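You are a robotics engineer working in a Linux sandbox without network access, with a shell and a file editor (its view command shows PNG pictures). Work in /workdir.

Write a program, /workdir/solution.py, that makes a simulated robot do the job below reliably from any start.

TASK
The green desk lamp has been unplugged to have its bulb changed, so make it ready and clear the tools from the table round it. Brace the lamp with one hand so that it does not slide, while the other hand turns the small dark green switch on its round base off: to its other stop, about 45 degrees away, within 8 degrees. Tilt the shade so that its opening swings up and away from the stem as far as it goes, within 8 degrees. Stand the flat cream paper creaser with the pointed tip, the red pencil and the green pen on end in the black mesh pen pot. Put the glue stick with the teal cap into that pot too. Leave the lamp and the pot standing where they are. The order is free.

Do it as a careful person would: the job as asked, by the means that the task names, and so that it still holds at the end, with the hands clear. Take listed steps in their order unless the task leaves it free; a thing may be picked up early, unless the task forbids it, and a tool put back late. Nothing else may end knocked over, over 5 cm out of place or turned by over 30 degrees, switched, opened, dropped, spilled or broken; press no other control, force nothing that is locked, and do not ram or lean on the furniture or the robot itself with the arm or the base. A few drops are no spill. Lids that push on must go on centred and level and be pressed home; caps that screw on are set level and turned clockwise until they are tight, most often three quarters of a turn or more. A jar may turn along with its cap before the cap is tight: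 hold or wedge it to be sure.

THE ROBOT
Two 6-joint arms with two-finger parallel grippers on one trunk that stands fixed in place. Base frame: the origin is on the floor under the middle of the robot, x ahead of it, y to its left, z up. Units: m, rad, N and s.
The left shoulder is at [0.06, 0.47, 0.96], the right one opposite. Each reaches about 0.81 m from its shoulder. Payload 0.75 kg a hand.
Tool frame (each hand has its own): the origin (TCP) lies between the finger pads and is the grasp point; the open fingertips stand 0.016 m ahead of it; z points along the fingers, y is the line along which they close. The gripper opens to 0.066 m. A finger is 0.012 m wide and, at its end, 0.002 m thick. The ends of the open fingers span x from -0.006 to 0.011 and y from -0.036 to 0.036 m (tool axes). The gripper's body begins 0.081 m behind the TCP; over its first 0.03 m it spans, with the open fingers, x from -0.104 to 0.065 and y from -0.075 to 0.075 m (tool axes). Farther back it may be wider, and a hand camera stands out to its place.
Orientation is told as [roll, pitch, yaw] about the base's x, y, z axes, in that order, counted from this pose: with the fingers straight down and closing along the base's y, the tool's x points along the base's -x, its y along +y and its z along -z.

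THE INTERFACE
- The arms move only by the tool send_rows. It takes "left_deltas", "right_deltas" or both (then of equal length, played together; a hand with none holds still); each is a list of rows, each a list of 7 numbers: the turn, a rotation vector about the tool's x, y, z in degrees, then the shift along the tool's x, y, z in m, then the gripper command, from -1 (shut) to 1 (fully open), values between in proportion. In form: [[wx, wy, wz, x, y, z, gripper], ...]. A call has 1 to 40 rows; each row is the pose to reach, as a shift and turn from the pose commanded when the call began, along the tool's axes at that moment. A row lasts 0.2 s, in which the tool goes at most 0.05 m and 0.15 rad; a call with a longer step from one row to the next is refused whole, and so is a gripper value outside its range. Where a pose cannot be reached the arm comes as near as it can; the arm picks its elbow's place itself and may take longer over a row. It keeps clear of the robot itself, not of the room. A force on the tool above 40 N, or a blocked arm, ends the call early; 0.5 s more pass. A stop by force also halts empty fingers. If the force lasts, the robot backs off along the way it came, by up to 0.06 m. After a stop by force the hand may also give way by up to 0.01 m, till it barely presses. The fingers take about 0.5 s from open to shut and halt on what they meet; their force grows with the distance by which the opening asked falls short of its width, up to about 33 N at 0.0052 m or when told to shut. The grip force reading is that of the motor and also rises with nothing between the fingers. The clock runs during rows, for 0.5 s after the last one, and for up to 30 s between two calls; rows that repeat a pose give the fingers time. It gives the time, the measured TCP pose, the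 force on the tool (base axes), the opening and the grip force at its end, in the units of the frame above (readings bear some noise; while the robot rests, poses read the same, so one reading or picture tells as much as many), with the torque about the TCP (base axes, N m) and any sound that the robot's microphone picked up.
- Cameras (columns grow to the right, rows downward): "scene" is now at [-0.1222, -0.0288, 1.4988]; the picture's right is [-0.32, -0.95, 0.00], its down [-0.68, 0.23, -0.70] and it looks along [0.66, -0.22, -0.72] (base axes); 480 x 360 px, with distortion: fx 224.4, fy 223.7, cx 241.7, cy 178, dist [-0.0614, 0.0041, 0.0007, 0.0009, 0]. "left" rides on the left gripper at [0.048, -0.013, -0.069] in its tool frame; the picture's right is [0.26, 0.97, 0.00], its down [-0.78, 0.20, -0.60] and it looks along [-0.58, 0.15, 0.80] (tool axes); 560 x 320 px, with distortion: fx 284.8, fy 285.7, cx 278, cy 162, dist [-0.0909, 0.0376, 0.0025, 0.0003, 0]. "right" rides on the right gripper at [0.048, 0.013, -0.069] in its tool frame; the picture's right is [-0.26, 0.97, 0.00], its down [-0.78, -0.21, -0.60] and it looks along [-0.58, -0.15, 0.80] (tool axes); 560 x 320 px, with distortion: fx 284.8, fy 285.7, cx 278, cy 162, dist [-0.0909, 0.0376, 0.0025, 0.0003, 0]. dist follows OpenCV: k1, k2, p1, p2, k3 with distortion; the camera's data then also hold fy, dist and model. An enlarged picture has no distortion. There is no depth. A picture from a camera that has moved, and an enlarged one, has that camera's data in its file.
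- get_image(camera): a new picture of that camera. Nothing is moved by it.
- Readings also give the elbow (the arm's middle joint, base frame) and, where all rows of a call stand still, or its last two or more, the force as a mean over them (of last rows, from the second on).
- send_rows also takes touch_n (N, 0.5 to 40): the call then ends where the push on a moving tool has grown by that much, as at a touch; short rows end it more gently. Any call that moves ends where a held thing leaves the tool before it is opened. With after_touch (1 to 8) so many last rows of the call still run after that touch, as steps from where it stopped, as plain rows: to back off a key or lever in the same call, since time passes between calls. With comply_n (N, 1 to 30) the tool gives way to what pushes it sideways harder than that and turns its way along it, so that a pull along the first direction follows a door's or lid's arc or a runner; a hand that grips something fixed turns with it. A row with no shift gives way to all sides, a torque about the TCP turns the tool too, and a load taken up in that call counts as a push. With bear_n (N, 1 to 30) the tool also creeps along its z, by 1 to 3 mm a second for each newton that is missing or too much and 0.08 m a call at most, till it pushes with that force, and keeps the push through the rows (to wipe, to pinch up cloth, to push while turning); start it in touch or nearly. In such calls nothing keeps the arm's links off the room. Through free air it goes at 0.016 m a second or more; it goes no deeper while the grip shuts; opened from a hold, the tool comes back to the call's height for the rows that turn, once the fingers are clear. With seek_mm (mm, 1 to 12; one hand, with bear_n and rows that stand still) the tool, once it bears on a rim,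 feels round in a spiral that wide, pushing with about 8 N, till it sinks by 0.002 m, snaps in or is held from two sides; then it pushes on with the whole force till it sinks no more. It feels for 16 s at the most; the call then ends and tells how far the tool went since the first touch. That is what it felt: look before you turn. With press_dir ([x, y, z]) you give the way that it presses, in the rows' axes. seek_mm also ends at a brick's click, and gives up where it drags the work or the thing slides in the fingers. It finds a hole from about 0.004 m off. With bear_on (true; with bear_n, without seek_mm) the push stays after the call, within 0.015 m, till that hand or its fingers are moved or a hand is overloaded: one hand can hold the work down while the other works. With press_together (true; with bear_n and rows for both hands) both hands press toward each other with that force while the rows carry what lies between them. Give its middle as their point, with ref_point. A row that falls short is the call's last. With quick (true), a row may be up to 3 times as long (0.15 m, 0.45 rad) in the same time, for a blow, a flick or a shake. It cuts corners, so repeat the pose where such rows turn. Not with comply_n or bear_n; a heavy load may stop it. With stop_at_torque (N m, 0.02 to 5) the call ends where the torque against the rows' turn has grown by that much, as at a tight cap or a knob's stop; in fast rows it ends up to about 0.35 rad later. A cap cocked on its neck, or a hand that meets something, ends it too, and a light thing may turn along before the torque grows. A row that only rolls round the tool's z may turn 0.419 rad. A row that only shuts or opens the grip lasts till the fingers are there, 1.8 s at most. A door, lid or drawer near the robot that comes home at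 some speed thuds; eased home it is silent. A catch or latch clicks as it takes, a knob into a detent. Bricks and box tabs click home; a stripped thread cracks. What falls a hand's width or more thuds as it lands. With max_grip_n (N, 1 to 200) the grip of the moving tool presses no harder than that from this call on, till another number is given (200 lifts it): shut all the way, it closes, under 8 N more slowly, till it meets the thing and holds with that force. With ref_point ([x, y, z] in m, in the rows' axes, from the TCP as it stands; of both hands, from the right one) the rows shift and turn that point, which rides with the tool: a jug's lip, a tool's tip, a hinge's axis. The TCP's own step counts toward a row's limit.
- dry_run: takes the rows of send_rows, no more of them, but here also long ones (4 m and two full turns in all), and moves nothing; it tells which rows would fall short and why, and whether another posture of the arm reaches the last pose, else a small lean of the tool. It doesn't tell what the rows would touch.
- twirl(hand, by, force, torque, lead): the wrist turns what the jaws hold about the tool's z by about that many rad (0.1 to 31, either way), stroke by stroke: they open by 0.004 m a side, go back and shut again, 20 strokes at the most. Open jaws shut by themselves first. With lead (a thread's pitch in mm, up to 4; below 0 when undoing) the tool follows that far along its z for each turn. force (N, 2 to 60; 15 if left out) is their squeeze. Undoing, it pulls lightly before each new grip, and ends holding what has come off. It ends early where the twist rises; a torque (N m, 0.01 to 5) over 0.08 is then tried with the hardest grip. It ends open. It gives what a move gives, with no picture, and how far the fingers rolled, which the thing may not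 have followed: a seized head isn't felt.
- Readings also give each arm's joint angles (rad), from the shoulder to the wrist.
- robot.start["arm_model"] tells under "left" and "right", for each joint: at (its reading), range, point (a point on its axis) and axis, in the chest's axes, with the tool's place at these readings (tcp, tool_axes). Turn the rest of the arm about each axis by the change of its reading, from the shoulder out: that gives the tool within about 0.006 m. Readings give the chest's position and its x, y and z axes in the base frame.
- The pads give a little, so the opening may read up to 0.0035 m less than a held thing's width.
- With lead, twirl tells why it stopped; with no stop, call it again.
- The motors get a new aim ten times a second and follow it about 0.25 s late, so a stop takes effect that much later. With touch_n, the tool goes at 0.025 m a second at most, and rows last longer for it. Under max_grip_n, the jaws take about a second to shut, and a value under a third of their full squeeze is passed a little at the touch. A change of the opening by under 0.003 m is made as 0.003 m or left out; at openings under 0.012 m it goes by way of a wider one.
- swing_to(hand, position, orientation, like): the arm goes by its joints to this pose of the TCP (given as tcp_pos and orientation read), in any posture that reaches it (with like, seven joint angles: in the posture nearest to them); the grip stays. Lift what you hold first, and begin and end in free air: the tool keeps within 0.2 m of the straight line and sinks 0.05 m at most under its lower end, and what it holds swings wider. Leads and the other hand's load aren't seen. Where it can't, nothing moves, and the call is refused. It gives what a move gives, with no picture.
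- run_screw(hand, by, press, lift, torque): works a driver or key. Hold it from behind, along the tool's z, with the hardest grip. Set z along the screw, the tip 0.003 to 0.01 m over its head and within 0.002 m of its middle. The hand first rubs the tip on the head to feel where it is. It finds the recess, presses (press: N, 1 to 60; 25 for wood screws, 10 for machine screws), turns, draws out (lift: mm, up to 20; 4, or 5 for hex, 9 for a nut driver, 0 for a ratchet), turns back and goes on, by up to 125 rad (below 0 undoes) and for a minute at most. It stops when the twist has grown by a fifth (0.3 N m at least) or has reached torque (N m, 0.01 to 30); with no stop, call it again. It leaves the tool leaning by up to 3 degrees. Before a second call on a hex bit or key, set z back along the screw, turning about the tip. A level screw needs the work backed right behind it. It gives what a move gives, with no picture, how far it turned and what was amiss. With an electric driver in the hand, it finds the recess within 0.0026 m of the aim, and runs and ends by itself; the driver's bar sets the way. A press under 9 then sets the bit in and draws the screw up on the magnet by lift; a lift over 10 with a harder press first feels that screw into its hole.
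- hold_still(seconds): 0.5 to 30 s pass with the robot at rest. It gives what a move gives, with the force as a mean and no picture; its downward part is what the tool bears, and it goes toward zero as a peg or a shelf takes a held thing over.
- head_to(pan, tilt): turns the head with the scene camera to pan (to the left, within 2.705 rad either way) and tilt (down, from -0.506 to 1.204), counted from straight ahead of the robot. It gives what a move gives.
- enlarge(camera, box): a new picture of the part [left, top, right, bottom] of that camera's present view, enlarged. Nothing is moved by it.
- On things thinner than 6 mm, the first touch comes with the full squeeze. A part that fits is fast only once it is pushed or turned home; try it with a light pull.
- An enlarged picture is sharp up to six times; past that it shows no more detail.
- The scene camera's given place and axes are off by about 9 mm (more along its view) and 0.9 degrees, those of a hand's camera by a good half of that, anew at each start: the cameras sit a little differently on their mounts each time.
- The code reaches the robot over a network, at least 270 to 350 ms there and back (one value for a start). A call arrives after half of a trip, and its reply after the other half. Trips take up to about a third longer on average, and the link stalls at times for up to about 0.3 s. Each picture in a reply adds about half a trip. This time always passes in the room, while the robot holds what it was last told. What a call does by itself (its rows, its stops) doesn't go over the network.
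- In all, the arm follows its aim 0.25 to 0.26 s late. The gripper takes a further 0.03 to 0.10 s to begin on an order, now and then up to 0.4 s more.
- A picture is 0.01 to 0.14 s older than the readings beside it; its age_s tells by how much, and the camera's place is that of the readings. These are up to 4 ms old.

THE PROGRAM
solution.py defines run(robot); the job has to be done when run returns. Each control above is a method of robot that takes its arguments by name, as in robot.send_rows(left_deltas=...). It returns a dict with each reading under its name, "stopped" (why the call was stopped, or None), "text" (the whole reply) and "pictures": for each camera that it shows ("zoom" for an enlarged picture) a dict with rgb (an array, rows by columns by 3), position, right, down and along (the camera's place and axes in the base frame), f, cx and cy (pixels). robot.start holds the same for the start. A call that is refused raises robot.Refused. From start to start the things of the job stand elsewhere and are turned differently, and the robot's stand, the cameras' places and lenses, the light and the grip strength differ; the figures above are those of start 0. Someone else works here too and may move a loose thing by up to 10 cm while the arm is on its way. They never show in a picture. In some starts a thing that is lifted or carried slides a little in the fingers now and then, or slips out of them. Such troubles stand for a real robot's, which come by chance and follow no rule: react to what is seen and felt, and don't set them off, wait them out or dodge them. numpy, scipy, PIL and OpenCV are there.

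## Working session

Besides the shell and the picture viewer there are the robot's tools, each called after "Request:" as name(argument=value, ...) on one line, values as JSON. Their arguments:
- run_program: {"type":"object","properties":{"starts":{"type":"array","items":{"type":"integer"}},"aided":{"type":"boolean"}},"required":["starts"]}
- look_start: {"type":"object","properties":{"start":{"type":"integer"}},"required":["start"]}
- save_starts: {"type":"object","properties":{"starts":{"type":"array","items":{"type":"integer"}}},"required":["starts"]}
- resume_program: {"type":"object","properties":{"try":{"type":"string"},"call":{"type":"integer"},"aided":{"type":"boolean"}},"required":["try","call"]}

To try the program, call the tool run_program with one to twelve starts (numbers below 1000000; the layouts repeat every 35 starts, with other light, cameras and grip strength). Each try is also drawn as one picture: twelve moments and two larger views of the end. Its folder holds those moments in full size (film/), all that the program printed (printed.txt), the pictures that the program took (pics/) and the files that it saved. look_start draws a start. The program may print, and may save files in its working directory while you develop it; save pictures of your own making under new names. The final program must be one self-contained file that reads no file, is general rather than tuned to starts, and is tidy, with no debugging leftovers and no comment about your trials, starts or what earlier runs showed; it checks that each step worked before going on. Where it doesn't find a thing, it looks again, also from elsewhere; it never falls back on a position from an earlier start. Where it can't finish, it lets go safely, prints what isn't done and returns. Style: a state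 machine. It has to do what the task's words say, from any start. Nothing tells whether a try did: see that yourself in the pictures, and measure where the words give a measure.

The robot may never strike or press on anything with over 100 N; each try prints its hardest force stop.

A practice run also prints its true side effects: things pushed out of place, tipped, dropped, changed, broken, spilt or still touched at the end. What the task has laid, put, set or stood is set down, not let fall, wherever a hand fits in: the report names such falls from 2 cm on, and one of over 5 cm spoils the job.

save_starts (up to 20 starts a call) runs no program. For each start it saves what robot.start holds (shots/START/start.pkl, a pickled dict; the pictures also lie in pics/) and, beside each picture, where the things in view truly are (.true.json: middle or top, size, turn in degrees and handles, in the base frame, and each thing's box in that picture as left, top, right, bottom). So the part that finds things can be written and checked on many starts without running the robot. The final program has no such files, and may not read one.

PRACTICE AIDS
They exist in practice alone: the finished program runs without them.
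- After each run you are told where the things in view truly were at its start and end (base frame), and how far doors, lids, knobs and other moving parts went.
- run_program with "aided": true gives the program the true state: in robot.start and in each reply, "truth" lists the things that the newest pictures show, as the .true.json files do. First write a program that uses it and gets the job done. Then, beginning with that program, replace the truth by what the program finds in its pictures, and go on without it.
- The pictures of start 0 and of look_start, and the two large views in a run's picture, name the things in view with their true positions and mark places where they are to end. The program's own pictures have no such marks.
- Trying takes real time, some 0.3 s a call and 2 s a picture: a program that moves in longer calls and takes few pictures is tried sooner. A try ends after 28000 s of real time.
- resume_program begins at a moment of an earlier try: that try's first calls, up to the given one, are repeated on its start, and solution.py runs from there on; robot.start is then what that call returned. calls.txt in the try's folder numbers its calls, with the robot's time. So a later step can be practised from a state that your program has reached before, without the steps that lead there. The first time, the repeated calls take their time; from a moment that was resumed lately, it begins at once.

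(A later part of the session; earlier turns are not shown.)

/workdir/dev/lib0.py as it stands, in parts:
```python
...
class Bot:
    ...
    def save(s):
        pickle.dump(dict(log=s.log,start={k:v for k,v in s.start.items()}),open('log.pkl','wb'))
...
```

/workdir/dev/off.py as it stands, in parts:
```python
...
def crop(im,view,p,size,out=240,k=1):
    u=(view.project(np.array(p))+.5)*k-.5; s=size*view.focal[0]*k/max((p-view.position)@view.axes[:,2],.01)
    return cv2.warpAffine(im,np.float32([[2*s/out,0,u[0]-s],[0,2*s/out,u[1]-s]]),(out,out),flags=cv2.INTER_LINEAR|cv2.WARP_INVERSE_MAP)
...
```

Request:
run_program(starts=[397,398,399,400,401,402,403,404,405,406,407,408])

```text
start 397: the program ran to its end; ended at 785 s after 270 calls; force stops 0; side effects: none; picture: runs/046_start397/film.png
truly, at the start (base frame, m): green desk lamp middle [0.519, -0.074, 0.939], turned 21.0 degrees; lamp switch middle [0.461, -0.115, 0.79], turned to 45.0 degrees (shut 0.0, open 45.0); lamp shade middle [0.551, -0.102, 1.063], turned to 0.1 degrees (shut -35.0, open 20.0); bone folder middle [0.408, -0.268, 0.752], turned -167.0 degrees; pen pot middle [0.458, 0.282, 0.799], turned -4.0 degrees; pencil middle [0.342, 0.288, 0.754], turned 65.0 degrees; pen middle [0.308, -0.135, 0.755], turned 95.0 degrees; glue stick middle [0.374, -0.114, 0.798], turned 35.0 degrees
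truly, at the end (base frame, m): green desk lamp middle [0.521, -0.072, 0.939], turned 25.0 degrees; lamp switch middle [0.465, -0.127, 0.782], turned to -0.0 degrees (shut 0.0, open 45.0); lamp shade middle [0.567, -0.124, 1.095], turned to -34.7 degrees (shut -35.0, open 20.0); bone folder middle [0.455, 0.265, 0.83], turned 24.0 degrees; pen pot middle [0.458, 0.282, 0.799], turned -4.0 degrees; pencil middle [0.476, 0.274, 0.827], turned 116.0 degrees; pen middle [0.457, 0.273, 0.813], turned -146.0 degrees; glue stick middle [0.441, 0.283, 0.803], turned -1.0 degrees
truly, parts that move: lamp switch turns from 0 (shut) to 45 (open) degrees: 45 at the start, 0 to 45 on the way, -0 at the end; lamp shade turns from -35 (shut) to 20 (open) degrees: 0.1 at the start, -35 to 0.7 on the way, -34.7 at the end; glue gun switch slides from 0 (shut) to 7 (open) mm: 0 at the start, 0 to 0 on the way, 0 at the end
Setback in take: the right arm was stopped: stopped in row 6 (right hand): the held thing left the tool; the commanded pose is now the measured one.
The job is done.

start 398: the program ran to its end; ended at 744 s after 260 calls; force stops 0; side effects: none; picture: runs/046_start398/film.png
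truly, at the start (base frame, m): green desk lamp middle [0.48, 0.02, 0.939], turned -90.0 degrees; lamp shade middle [0.442, 0.0, 1.063], turned to 0.1 degrees (shut -35.0, open 20.0); bone folder middle [0.403, -0.203, 0.752], turned -108.0 degrees; pen pot middle [0.362, 0.314, 0.799], turned 88.0 degrees; pencil middle [0.382, 0.198, 0.754], turned 0.0 degrees; pen middle [0.301, 0.02, 0.755], turned 147.0 degrees; glue stick middle [0.314, -0.113, 0.798], turned -148.0 degrees
truly, at the end (base frame, m): green desk lamp middle [0.48, 0.019, 0.939], turned -91.0 degrees; lamp shade middle [0.413, 0.001, 1.095], turned to -34.7 degrees (shut -35.0, open 20.0); bone folder middle [0.369, 0.291, 0.831], turned 89.0 degrees; pen pot middle [0.362, 0.314, 0.799], turned 88.0 degrees; pencil middle [0.384, 0.298, 0.831], turned 84.0 degrees; pen middle [0.36, 0.307, 0.813], turned -124.0 degrees; glue stick middle [0.344, 0.314, 0.803], turned 22.0 degrees
truly, parts that move: lamp shade turns from -35 (shut) to 20 (open) degrees: 0.1 at the start, -35 to 0.7 on the way, -34.7 at the end; lamp switch turns from 0 (shut) to 45 (open) degrees: 45 at the start, 0 to 45 on the way, -0 at the end
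The job is done.

start 399: the program ran to its end; ended at 800 s after 274 calls; force stops 0; side effects: none; picture: runs/046_start399/film.png
truly, at the start (base frame, m): green desk lamp middle [0.464, -0.076, 0.939], turned 6.0 degrees; lamp switch middle [0.397, -0.101, 0.79], turned to 45.0 degrees (shut 0.0, open 45.0); lamp shade middle [0.488, -0.112, 1.063], turned to 0.1 degrees (shut -35.0, open 20.0); bone folder middle [0.49, -0.281, 0.752], turned 103.0 degrees; pen pot middle [0.286, 0.188, 0.799], turned -155.0 degrees; pencil middle [0.294, 0.338, 0.754], turned -46.0 degrees; pen middle [0.295, -0.031, 0.755], turned -64.0 degrees; glue stick middle [0.325, -0.273, 0.798], turned -144.0 degrees
truly, at the end (base frame, m): green desk lamp middle [0.463, -0.076, 0.939], turned 7.0 degrees; lamp switch middle [0.392, -0.11, 0.782], turned to -0.0 degrees (shut 0.0, open 45.0); lamp shade middle [0.49, -0.14, 1.095], turned to -34.8 degrees (shut -35.0, open 20.0); bone folder middle [0.292, 0.166, 0.83], turned 85.0 degrees; pen pot middle [0.286, 0.188, 0.799], turned -155.0 degrees; pencil middle [0.306, 0.19, 0.827], turned 142.0 degrees; pen middle [0.284, 0.184, 0.813], turned 55.0 degrees; glue stick middle [0.272, 0.196, 0.802], turned -107.0 degrees
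truly, parts that move: lamp switch turns from 0 (shut) to 45 (open) degrees: 45 at the start, 0 to 45 on the way, -0 at the end; lamp shade turns from -35 (shut) to 20 (open) degrees: 0.1 at the start, -35 to 0.9 on the way, -34.8 at the end; glue gun switch slides from 0 (shut) to 7 (open) mm: 0 at the start, 0 to 0 on the way, 0 at the end; glue gun trigger slides from 0 (shut) to 12 (open) mm: -0 at the start, -0 to -0 on the way, -0 at the end
The job is done.

start 400: the program ran to its end; ended at 791 s after 281 calls; force stops 0; side effects: none; picture: runs/046_start400/film.png
truly, at the start (base frame, m): green desk lamp middle [0.412, -0.003, 0.941], turned 105.0 degrees; lamp switch middle [0.444, -0.066, 0.791], turned to 45.0 degrees (shut 0.0, open 45.0); lamp shade middle [0.444, 0.026, 1.062], turned to 1.9 degrees (shut -35.0, open 20.0); bone folder middle [0.376, -0.281, 0.752], turned 20.0 degrees; pen pot middle [0.395, 0.288, 0.799], turned -170.0 degrees; pencil middle [0.327, 0.385, 0.754], turned -11.0 degrees; pen middle [0.25, 0.035, 0.755], turned -101.0 degrees; glue stick middle [0.252, -0.078, 0.798], turned -43.0 degrees
truly, at the end (base frame, m): green desk lamp middle [0.411, 0.004, 0.941], turned 103.0 degrees; lamp switch middle [0.449, -0.064, 0.783], turned to -0.0 degrees (shut 0.0, open 45.0); lamp shade middle [0.475, 0.038, 1.096], turned to -34.7 degrees (shut -35.0, open 20.0); bone folder middle [0.415, 0.27, 0.834], turned -86.0 degrees; pen pot middle [0.395, 0.288, 0.799], turned -170.0 degrees; pencil middle [0.399, 0.273, 0.83], turned 161.0 degrees; pen middle [0.389, 0.286, 0.813], turned -31.0 degrees; glue stick middle [0.399, 0.311, 0.802], turned 65.0 degrees
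truly, parts that move: lamp switch turns from 0 (shut) to 45 (open) degrees: 45 at the start, 0 to 45 on the way, -0 at the end; lamp shade turns from -35 (shut) to 20 (open) degrees: 1.9 at the start, -35 to 2.8 on the way, -34.7 at the end; glue gun switch slides from 0 (shut) to 7 (open) mm: 0 at the start, 0 to 0 on the way, 0 at the end; glue gun trigger slides from 0 (shut) to 12 (open) mm: -0 at the start, -0 to -0 on the way, -0 at the end
Setback in take: the fingers missed the paper creaser.
The job is done.

start 401: the program ran to its end; ended at 930 s after 314 calls; force stops 0; side effects: none; picture: runs/046_start401/film.png
truly, at the start (base frame, m): green desk lamp middle [0.455, 0.092, 0.939], turned -171.0 degrees; lamp switch middle [0.52, 0.121, 0.79], turned to 45.0 degrees (shut 0.0, open 45.0); lamp shade middle [0.429, 0.126, 1.063], turned to 0.1 degrees (shut -35.0, open 20.0); bone folder middle [0.509, -0.215, 0.752], turned 170.0 degrees; pen pot middle [0.501, 0.351, 0.799], turned 5.0 degrees; pencil middle [0.314, 0.272, 0.754], turned 87.0 degrees; pen middle [0.312, 0.068, 0.755], turned -68.0 degrees; glue stick middle [0.389, -0.114, 0.798], turned 57.0 degrees
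truly, at the end (base frame, m): green desk lamp middle [0.456, 0.092, 0.939], turned -172.0 degrees; lamp switch middle [0.526, 0.128, 0.782], turned to -0.0 degrees (shut 0.0, open 45.0); lamp shade middle [0.427, 0.155, 1.095], turned to -34.6 degrees (shut -35.0, open 20.0); bone folder middle [0.492, 0.35, 0.839], turned -49.0 degrees; pen pot middle [0.501, 0.351, 0.799], turned 5.0 degrees; pencil middle [0.514, 0.367, 0.827], turned 15.0 degrees; pen middle [0.513, 0.355, 0.814], turned 127.0 degrees; glue stick middle [0.503, 0.337, 0.802], turned -57.0 degrees
truly, parts that move: lamp switch turns from 0 (shut) to 45 (open) degrees: 45 at the start, 0 to 45 on the way, -0 at the end; lamp shade turns from -35 (shut) to 20 (open) degrees: 0.1 at the start, -35 to 0.7 on the way, -34.6 at the end; glue gun trigger slides from 0 (shut) to 12 (open) mm: -0 at the start, -0 to -0 on the way, -0 at the end
The job is done.

start 402: the program ran to its end; ended at 724 s after 241 calls; force stops 0; side effects: none; picture: runs/046_start402/film.png
truly, at the start (base frame, m): green desk lamp middle [0.474, -0.016, 0.939], turned 156.0 degrees; lamp switch middle [0.544, -0.028, 0.79], turned to 45.0 degrees (shut 0.0, open 45.0); lamp shade middle [0.471, 0.027, 1.063], turned to 0.1 degrees (shut -35.0, open 20.0); bone folder middle [0.375, -0.22, 0.752], turned -57.0 degrees; pen pot middle [0.371, 0.207, 0.799], turned -74.0 degrees; pencil middle [0.311, 0.36, 0.754], turned 169.0 degrees; pen middle [0.277, 0.024, 0.755], turned 138.0 degrees; glue stick middle [0.311, -0.105, 0.798], turned 137.0 degrees
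truly, at the end (base frame, m): green desk lamp middle [0.472, -0.016, 0.939], turned 155.0 degrees; lamp switch middle [0.551, -0.023, 0.782], turned to -0.0 degrees (shut 0.0, open 45.0); lamp shade middle [0.482, 0.053, 1.095], turned to -34.7 degrees (shut -35.0, open 20.0); bone folder middle [0.391, 0.208, 0.831], turned 54.0 degrees; pen pot middle [0.372, 0.207, 0.799], turned -75.0 degrees; pencil middle [0.381, 0.187, 0.829], turned -25.0 degrees; pen middle [0.368, 0.206, 0.813], turned -7.0 degrees; glue stick middle [0.364, 0.224, 0.803], turned 31.0 degrees
truly, parts that move: lamp switch turns from 0 (shut) to 45 (open) degrees: 45 at the start, 0 to 45 on the way, -0 at the end; lamp shade turns from -35 (shut) to 20 (open) degrees: 0.1 at the start, -35 to 0.8 on the way, -34.7 at the end; glue gun trigger slides from 0 (shut) to 12 (open) mm: -0 at the start, -0 to -0 on the way, -0 at the end; glue gun switch slides from 0 (shut) to 7 (open) mm: 0 at the start, 0 to 0 on the way, 0 at the end
The job is done.

start 403: the program ran to its end; ended at 763 s after 267 calls; force stops 0; side effects: none; picture: runs/046_start403/film.png
truly, at the start (base frame, m): green desk lamp middle [0.48, 0.02, 0.939], turned -90.0 degrees; lamp shade middle [0.442, 0.0, 1.063], turned to 0.1 degrees (shut -35.0, open 20.0); bone folder middle [0.398, -0.254, 0.752], turned -174.0 degrees; pen pot middle [0.414, 0.328, 0.799], turned -102.0 degrees; pencil middle [0.292, 0.265, 0.754], turned 49.0 degrees; pen middle [0.246, -0.015, 0.755], turned 93.0 degrees; glue stick middle [0.361, -0.074, 0.798], turned 87.0 degrees
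truly, at the end (base frame, m): green desk lamp middle [0.479, 0.016, 0.939], turned -91.0 degrees; lamp switch middle [0.455, 0.091, 0.782], turned to -0.0 degrees (shut 0.0, open 45.0); lamp shade middle [0.412, -0.002, 1.095], turned to -34.2 degrees (shut -35.0, open 20.0); bone folder middle [0.414, 0.323, 0.833], turned 17.0 degrees; pen pot middle [0.414, 0.328, 0.799], turned -102.0 degrees; pencil middle [0.44, 0.339, 0.834], turned 165.0 degrees; pen middle [0.408, 0.324, 0.813], turned 86.0 degrees; glue stick middle [0.39, 0.33, 0.802], turned -113.0 degrees
truly, parts that move: lamp shade turns from -35 (shut) to 20 (open) degrees: 0.1 at the start, -35 to 0.5 on the way, -34.2 at the end; lamp switch turns from 0 (shut) to 45 (open) degrees: 45 at the start, 0 to 45 on the way, -0 at the end
The job is done.

start 404: the program ran to its end; ended at 866 s after 292 calls; force stops 0; side effects: none; picture: runs/046_start404/film.png
truly, at the start (base frame, m): green desk lamp middle [0.503, -0.061, 0.939], turned -81.0 degrees; lamp shade middle [0.469, -0.086, 1.063], turned to 0.1 degrees (shut -35.0, open 20.0); bone folder middle [0.518, -0.28, 0.752], turned 77.0 degrees; pen pot middle [0.495, 0.339, 0.799], turned -167.0 degrees; pencil middle [0.456, 0.129, 0.754], turned 41.0 degrees; pen middle [0.313, 0.018, 0.755], turned 64.0 degrees; glue stick middle [0.302, -0.158, 0.798], turned -131.0 degrees
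truly, at the end (base frame, m): green desk lamp middle [0.503, -0.062, 0.939], turned -82.0 degrees; lamp switch middle [0.467, 0.009, 0.782], turned to -0.0 degrees (shut 0.0, open 45.0); lamp shade middle [0.44, -0.09, 1.095], turned to -34.8 degrees (shut -35.0, open 20.0); bone folder middle [0.472, 0.351, 0.834], turned -28.0 degrees; pen pot middle [0.495, 0.339, 0.799], turned -167.0 degrees; pencil middle [0.515, 0.343, 0.827], turned 149.0 degrees; pen middle [0.51, 0.336, 0.815], turned -75.0 degrees; glue stick middle [0.497, 0.32, 0.802], turned 53.0 degrees
truly, parts that move: lamp shade turns from -35 (shut) to 20 (open) degrees: 0.1 at the start, -35 to 0.6 on the way, -34.8 at the end; lamp switch turns from 0 (shut) to 45 (open) degrees: 45 at the start, -0 to 45 on the way, -0 at the end; glue gun trigger slides from 0 (shut) to 12 (open) mm: -0 at the start, -0 to -0 on the way, -0 at the end
The job is done.

start 405: the program ran to its end; ended at 712 s after 242 calls; force stops 0; side effects: none; picture: runs/046_start405/film.png
truly, at the start (base frame, m): green desk lamp middle [0.48, -0.03, 0.939], turned -90.0 degrees; lamp switch middle [0.462, 0.039, 0.79], turned to 45.0 degrees (shut 0.0, open 45.0); lamp shade middle [0.442, -0.05, 1.063], turned to 0.1 degrees (shut -35.0, open 20.0); bone folder middle [0.426, -0.189, 0.752], turned -30.0 degrees; pen pot middle [0.456, 0.145, 0.799], turned 48.0 degrees; pencil middle [0.344, 0.2, 0.754], turned 76.0 degrees; pen middle [0.258, -0.037, 0.755], turned -109.0 degrees; glue stick middle [0.334, -0.005, 0.798], turned 74.0 degrees
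truly, at the end (base frame, m): green desk lamp middle [0.482, -0.032, 0.939], turned -91.0 degrees; lamp switch middle [0.458, 0.044, 0.782], turned to -0.0 degrees (shut 0.0, open 45.0); lamp shade middle [0.415, -0.05, 1.095], turned to -34.3 degrees (shut -35.0, open 20.0); bone folder middle [0.449, 0.152, 0.827], turned -21.0 degrees; pen pot middle [0.456, 0.145, 0.799], turned 48.0 degrees; pencil middle [0.477, 0.145, 0.828], turned -39.0 degrees; pen middle [0.447, 0.136, 0.813], turned 109.0 degrees; glue stick middle [0.47, 0.127, 0.802], turned -18.0 degrees
truly, parts that move: lamp switch turns from 0 (shut) to 45 (open) degrees: 45 at the start, 0 to 45 on the way, -0 at the end; lamp shade turns from -35 (shut) to 20 (open) degrees: 0.1 at the start, -35 to 1 on the way, -34.3 at the end; glue gun switch slides from 0 (shut) to 7 (open) mm: 0 at the start, 0 to 0 on the way, 0 at the end
The job is done.

start 406: the program ran to its end; ended at 800 s after 284 calls; force stops 0; side effects: none; picture: runs/046_start406/film.png
truly, at the start (base frame, m): green desk lamp middle [0.532, -0.057, 0.941], turned 102.0 degrees; lamp switch middle [0.561, -0.122, 0.791], turned to 45.0 degrees (shut 0.0, open 45.0); lamp shade middle [0.566, -0.03, 1.062], turned to 2.0 degrees (shut -35.0, open 20.0); bone folder middle [0.487, -0.226, 0.752], turned -31.0 degrees; pen pot middle [0.54, 0.243, 0.799], turned 160.0 degrees; pencil middle [0.407, 0.245, 0.754], turned 62.0 degrees; pen middle [0.344, 0.009, 0.755], turned -93.0 degrees; glue stick middle [0.356, -0.233, 0.798], turned -33.0 degrees
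truly, at the end (base frame, m): green desk lamp middle [0.532, -0.053, 0.941], turned 101.0 degrees; lamp switch middle [0.567, -0.123, 0.783], turned to -0.0 degrees (shut 0.0, open 45.0); lamp shade middle [0.598, -0.021, 1.096], turned to -34.7 degrees (shut -35.0, open 20.0); bone folder middle [0.539, 0.221, 0.829], turned 90.0 degrees; pen pot middle [0.54, 0.243, 0.799], turned 160.0 degrees; pencil middle [0.521, 0.226, 0.83], turned 97.0 degrees; pen middle [0.544, 0.239, 0.812], turned 128.0 degrees; glue stick middle [0.563, 0.243, 0.802], turned 105.0 degrees
truly, parts that move: lamp switch turns from 0 (shut) to 45 (open) degrees: 45 at the start, 0 to 45 on the way, -0 at the end; lamp shade turns from -35 (shut) to 20 (open) degrees: 2 at the start, -35 to 2.6 on the way, -34.7 at the end
The job is done.

start 407: the program ran to its end; ended at 889 s after 314 calls; force stops 0; side effects: none; picture: runs/046_start407/film.png
truly, at the start (base frame, m): green desk lamp middle [0.489, -0.015, 0.941], turned 106.0 degrees; lamp switch middle [0.522, -0.077, 0.791], turned to 45.0 degrees (shut 0.0, open 45.0); lamp shade middle [0.521, 0.015, 1.063], turned to 1.4 degrees (shut -35.0, open 20.0); bone folder middle [0.325, -0.214, 0.752], turned 84.0 degrees; pen pot middle [0.448, 0.251, 0.799], turned 46.0 degrees; pencil middle [0.354, 0.358, 0.754], turned 93.0 degrees; pen middle [0.271, 0.171, 0.755], turned -89.0 degrees; glue stick middle [0.287, -0.074, 0.798], turned 110.0 degrees
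truly, at the end (base frame, m): green desk lamp middle [0.49, -0.014, 0.941], turned 105.0 degrees; lamp switch middle [0.531, -0.08, 0.783], turned to -0.0 degrees (shut 0.0, open 45.0); lamp shade middle [0.553, 0.023, 1.095], turned to -34.0 degrees (shut -35.0, open 20.0); bone folder middle [0.434, 0.227, 0.835], turned -117.0 degrees; pen pot middle [0.448, 0.251, 0.799], turned 46.0 degrees; pen middle [0.451, 0.247, 0.814], turned -47.0 degrees; glue stick middle [0.464, 0.26, 0.802], turned -135.0 degrees
truly, parts that move: lamp switch turns from 0 (shut) to 45 (open) degrees: 45 at the start, 0 to 45 on the way, -0 at the end; lamp shade turns from -35 (shut) to 20 (open) degrees: 1.4 at the start, -35 to 1.9 on the way, -34 at the end; glue gun trigger slides from 0 (shut) to 12 (open) mm: -0 at the start, -0 to -0 on the way, -0 at the end; glue gun switch slides from 0 (shut) to 7 (open) mm: 0 at the start, 0 to 0 on the way, 0 at the end
Setback in push: the lamp has been moved.
Setback in push: the lamp has been moved.
Setback in push: the lamp has been moved.
The job is done.

start 408: the program ran to its end; ended at 737 s after 260 calls; force stops 0; side effects: none; picture: runs/046_start408/film.png
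truly, at the start (base frame, m): green desk lamp middle [0.491, -0.1, 0.939], turned -176.0 degrees; lamp shade middle [0.469, -0.064, 1.063], turned to 0.1 degrees (shut -35.0, open 20.0); bone folder middle [0.462, -0.268, 0.752], turned -33.0 degrees; pen pot middle [0.447, 0.174, 0.799], turned 137.0 degrees; pencil middle [0.32, 0.236, 0.754], turned 103.0 degrees; pen middle [0.345, 0.015, 0.755], turned -78.0 degrees; glue stick middle [0.271, -0.187, 0.798], turned 131.0 degrees
truly, at the end (base frame, m): green desk lamp middle [0.488, -0.1, 0.939], turned -177.0 degrees; lamp switch middle [0.561, -0.07, 0.782], turned to -0.0 degrees (shut 0.0, open 45.0); lamp shade middle [0.465, -0.034, 1.095], turned to -34.7 degrees (shut -35.0, open 20.0); bone folder middle [0.438, 0.172, 0.838], turned 166.0 degrees; pen pot middle [0.447, 0.174, 0.799], turned 137.0 degrees; pencil middle [0.47, 0.188, 0.832], turned -26.0 degrees; pen middle [0.457, 0.183, 0.814], turned -22.0 degrees; glue stick middle [0.461, 0.164, 0.802], turned 75.0 degrees
truly, parts that move: lamp shade turns from -35 (shut) to 20 (open) degrees: 0.1 at the start, -35 to 0.7 on the way, -34.7 at the end; lamp switch turns from 0 (shut) to 45 (open) degrees: 45 at the start, 0 to 45 on the way, -0 at the end; glue gun trigger slides from 0 (shut) to 12 (open) mm: -0 at the start, -0 to -0 on the way, -0 at the end
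The job is done.
```

```bash
cd /workdir; cmp solution.py dev/final_045.py && echo same; ls runs | tail -30; ls runs/046_start407; cat runs/046_start407/printed.txt; ls runs/046_start407/pics | tail -20
```

```text
same
043_start284
043_start319
044_start214
044_start249
044_start284
044_start319
045_start385
045_start386
045_start387
045_start388
045_start389
045_start390
045_start391
045_start392
045_start393
045_start394
045_start395
045_start396
046_start397
046_start398
046_start399
046_start400
046_start401
046_start402
046_start403
046_start404
046_start405
046_start406
046_start407
046_start408
calls.txt
film
film.png
pics
printed.txt
solution.py
Setback in push: the lamp has been moved.
Setback in push: the lamp has been moved.
Setback in push: the lamp has been moved.
The job is done.
329_zoom.json
329_zoom.png
333_left.json
333_left.png
334_zoom.json
334_zoom.png
341_right.json
341_right.png
342_zoom.json
342_zoom.png
352_right.json
352_right.png
354_zoom.json
354_zoom.png
358_zoom.json
358_zoom.png
359_zoom.json
359_zoom.png
360_zoom.json
360_zoom.png
```

View /workdir/runs/046_start407/film.png

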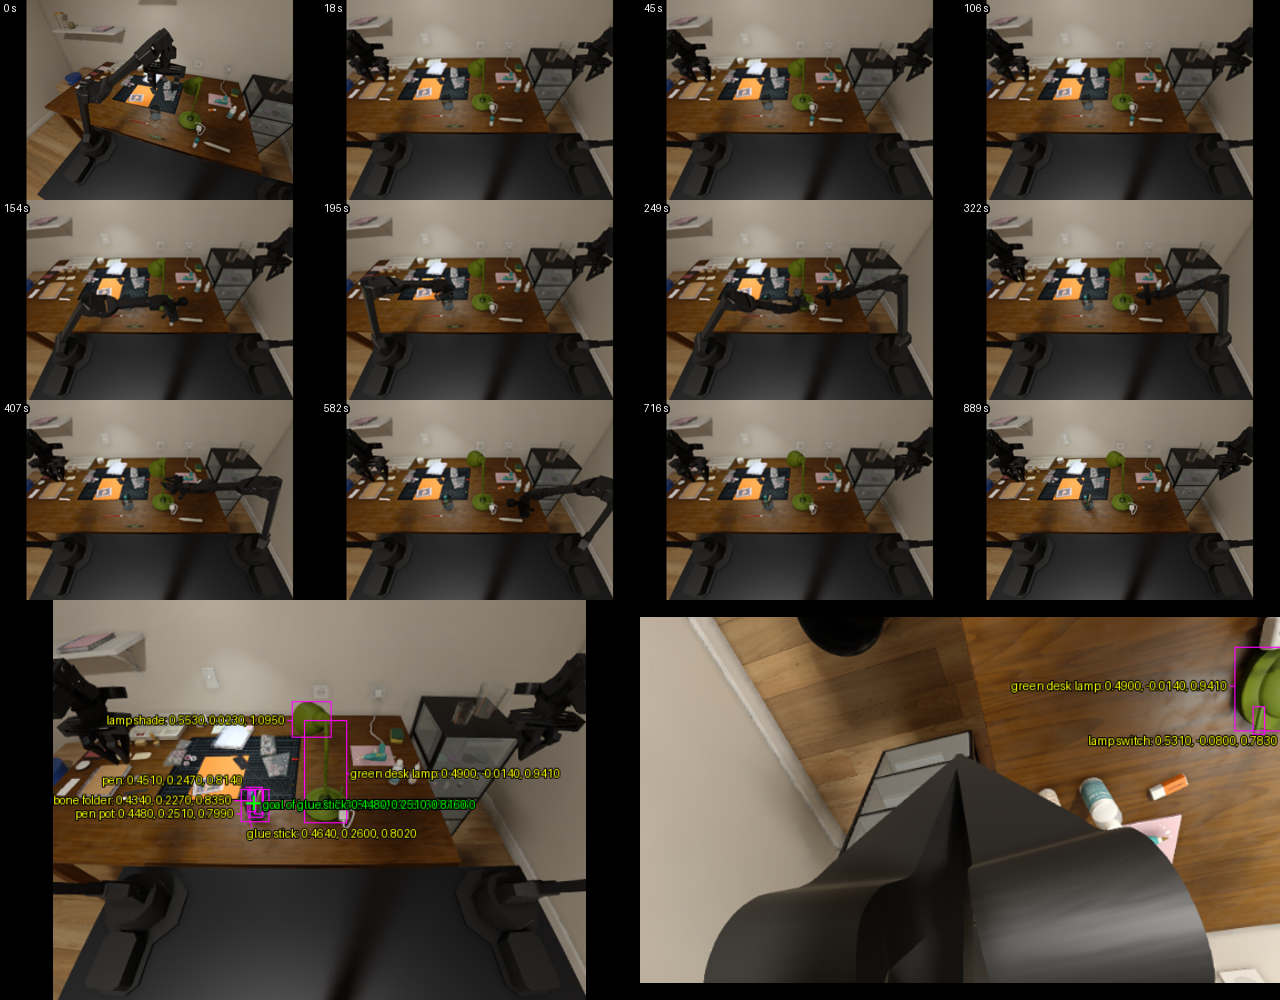

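```bash
cd /workdir; python3 -c "
from PIL import Image
import glob
fs=['352_right','354_zoom','358_zoom','359_zoom','360_zoom','342_zoom']
ims=[Image.open(f'runs/046_start407/pics/{f}.png').convert('RGB') for f in fs]
print([i.size for i in ims])
W,H=640,480
o=Image.new('RGB',(W*3,H*2))
for k,i in enumerate(ims):
    i=i.copy(); i.thumbnail((W,H)); o.paste(i,((k%3)*W,(k//3)*H))
o.save('/tmp/m407.png')
"; tail -30 runs/046_start407/calls.txt | cut -c1-160
```

```text
[(560, 320), (480, 358), (480, 358), (480, 358), (480, 358), (480, 358)]
285 802.3 s enlarge
286 810.2 s send_rows
287 819.5 s send_rows
288 819.8 s get_image
289 820.5 s enlarge
290 825.8 s send_rows
291 827.6 s send_rows
292 829.4 s send_rows
293 831.2 s send_rows
294 833.1 s send_rows
295 839.6 s send_rows
296 839.9 s get_image
297 840.9 s enlarge
298 846.0 s send_rows
299 849.2 s send_rows
300 851.6 s send_rows
301 854.2 s send_rows
302 856.6 s send_rows
303 858.6 s send_rows
304 860.6 s send_rows
305 864.8 s send_rows
306 865.1 s get_image
307 872.2 s send_rows
308 872.5 s enlarge
309 874.6 s send_rows
310 878.9 s send_rows
311 887.6 s send_rows
312 887.9 s enlarge
313 888.4 s enlarge
314 889.1 s enlarge
```

View /tmp/m407.png

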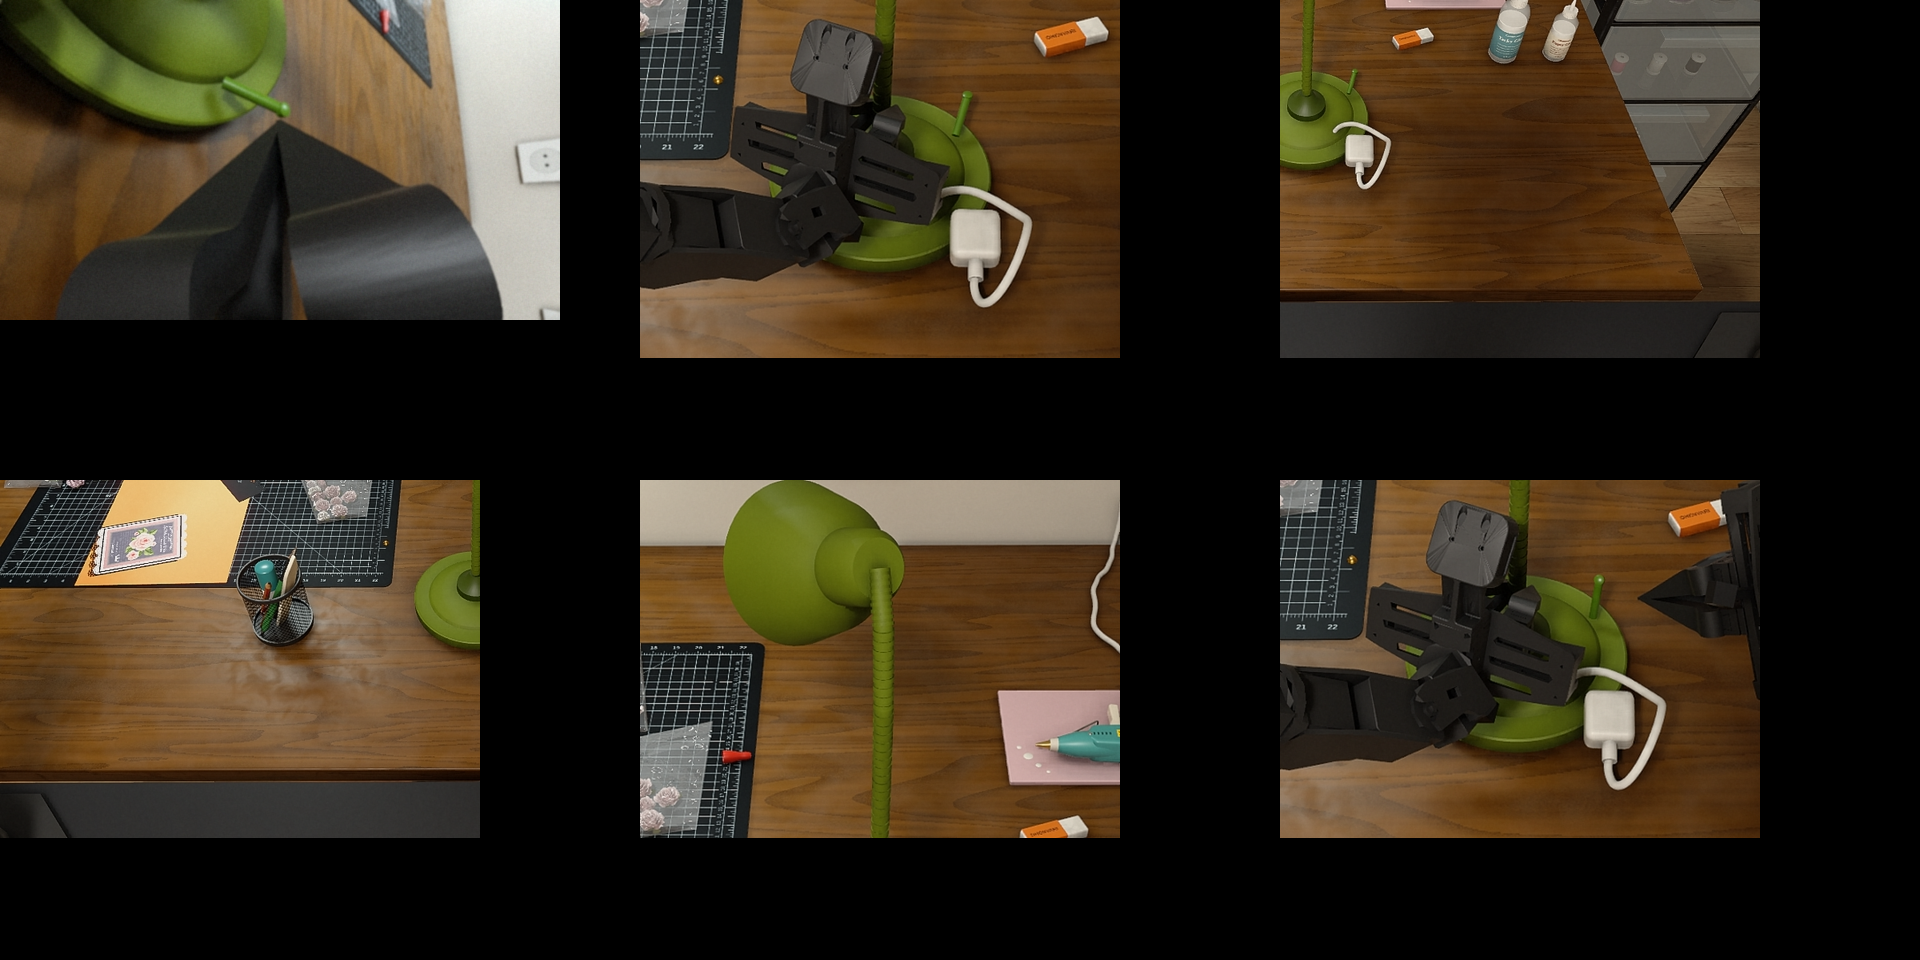

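```bash
cd /workdir; python3 -c "
from PIL import Image
i=Image.open('runs/046_start407/pics/359_zoom.png').crop((215,55,335,180)).resize((840,875),Image.LANCZOS); i.save('/tmp/p407.png')
"; ls src; wc -l src/*.py; grep -n "has been moved" -r src
```

```text
10_geometry.py
20_views.py
30_things.py
40_planning.py
50_arm.py
60_plans.py
70_job.py
   147 src/10_geometry.py
   351 src/20_views.py
   497 src/30_things.py
   205 src/40_planning.py
   222 src/50_arm.py
   348 src/60_plans.py
   420 src/70_job.py
  2190 total
src/70_job.py:147:            raise Trouble("the lamp has been moved")
```

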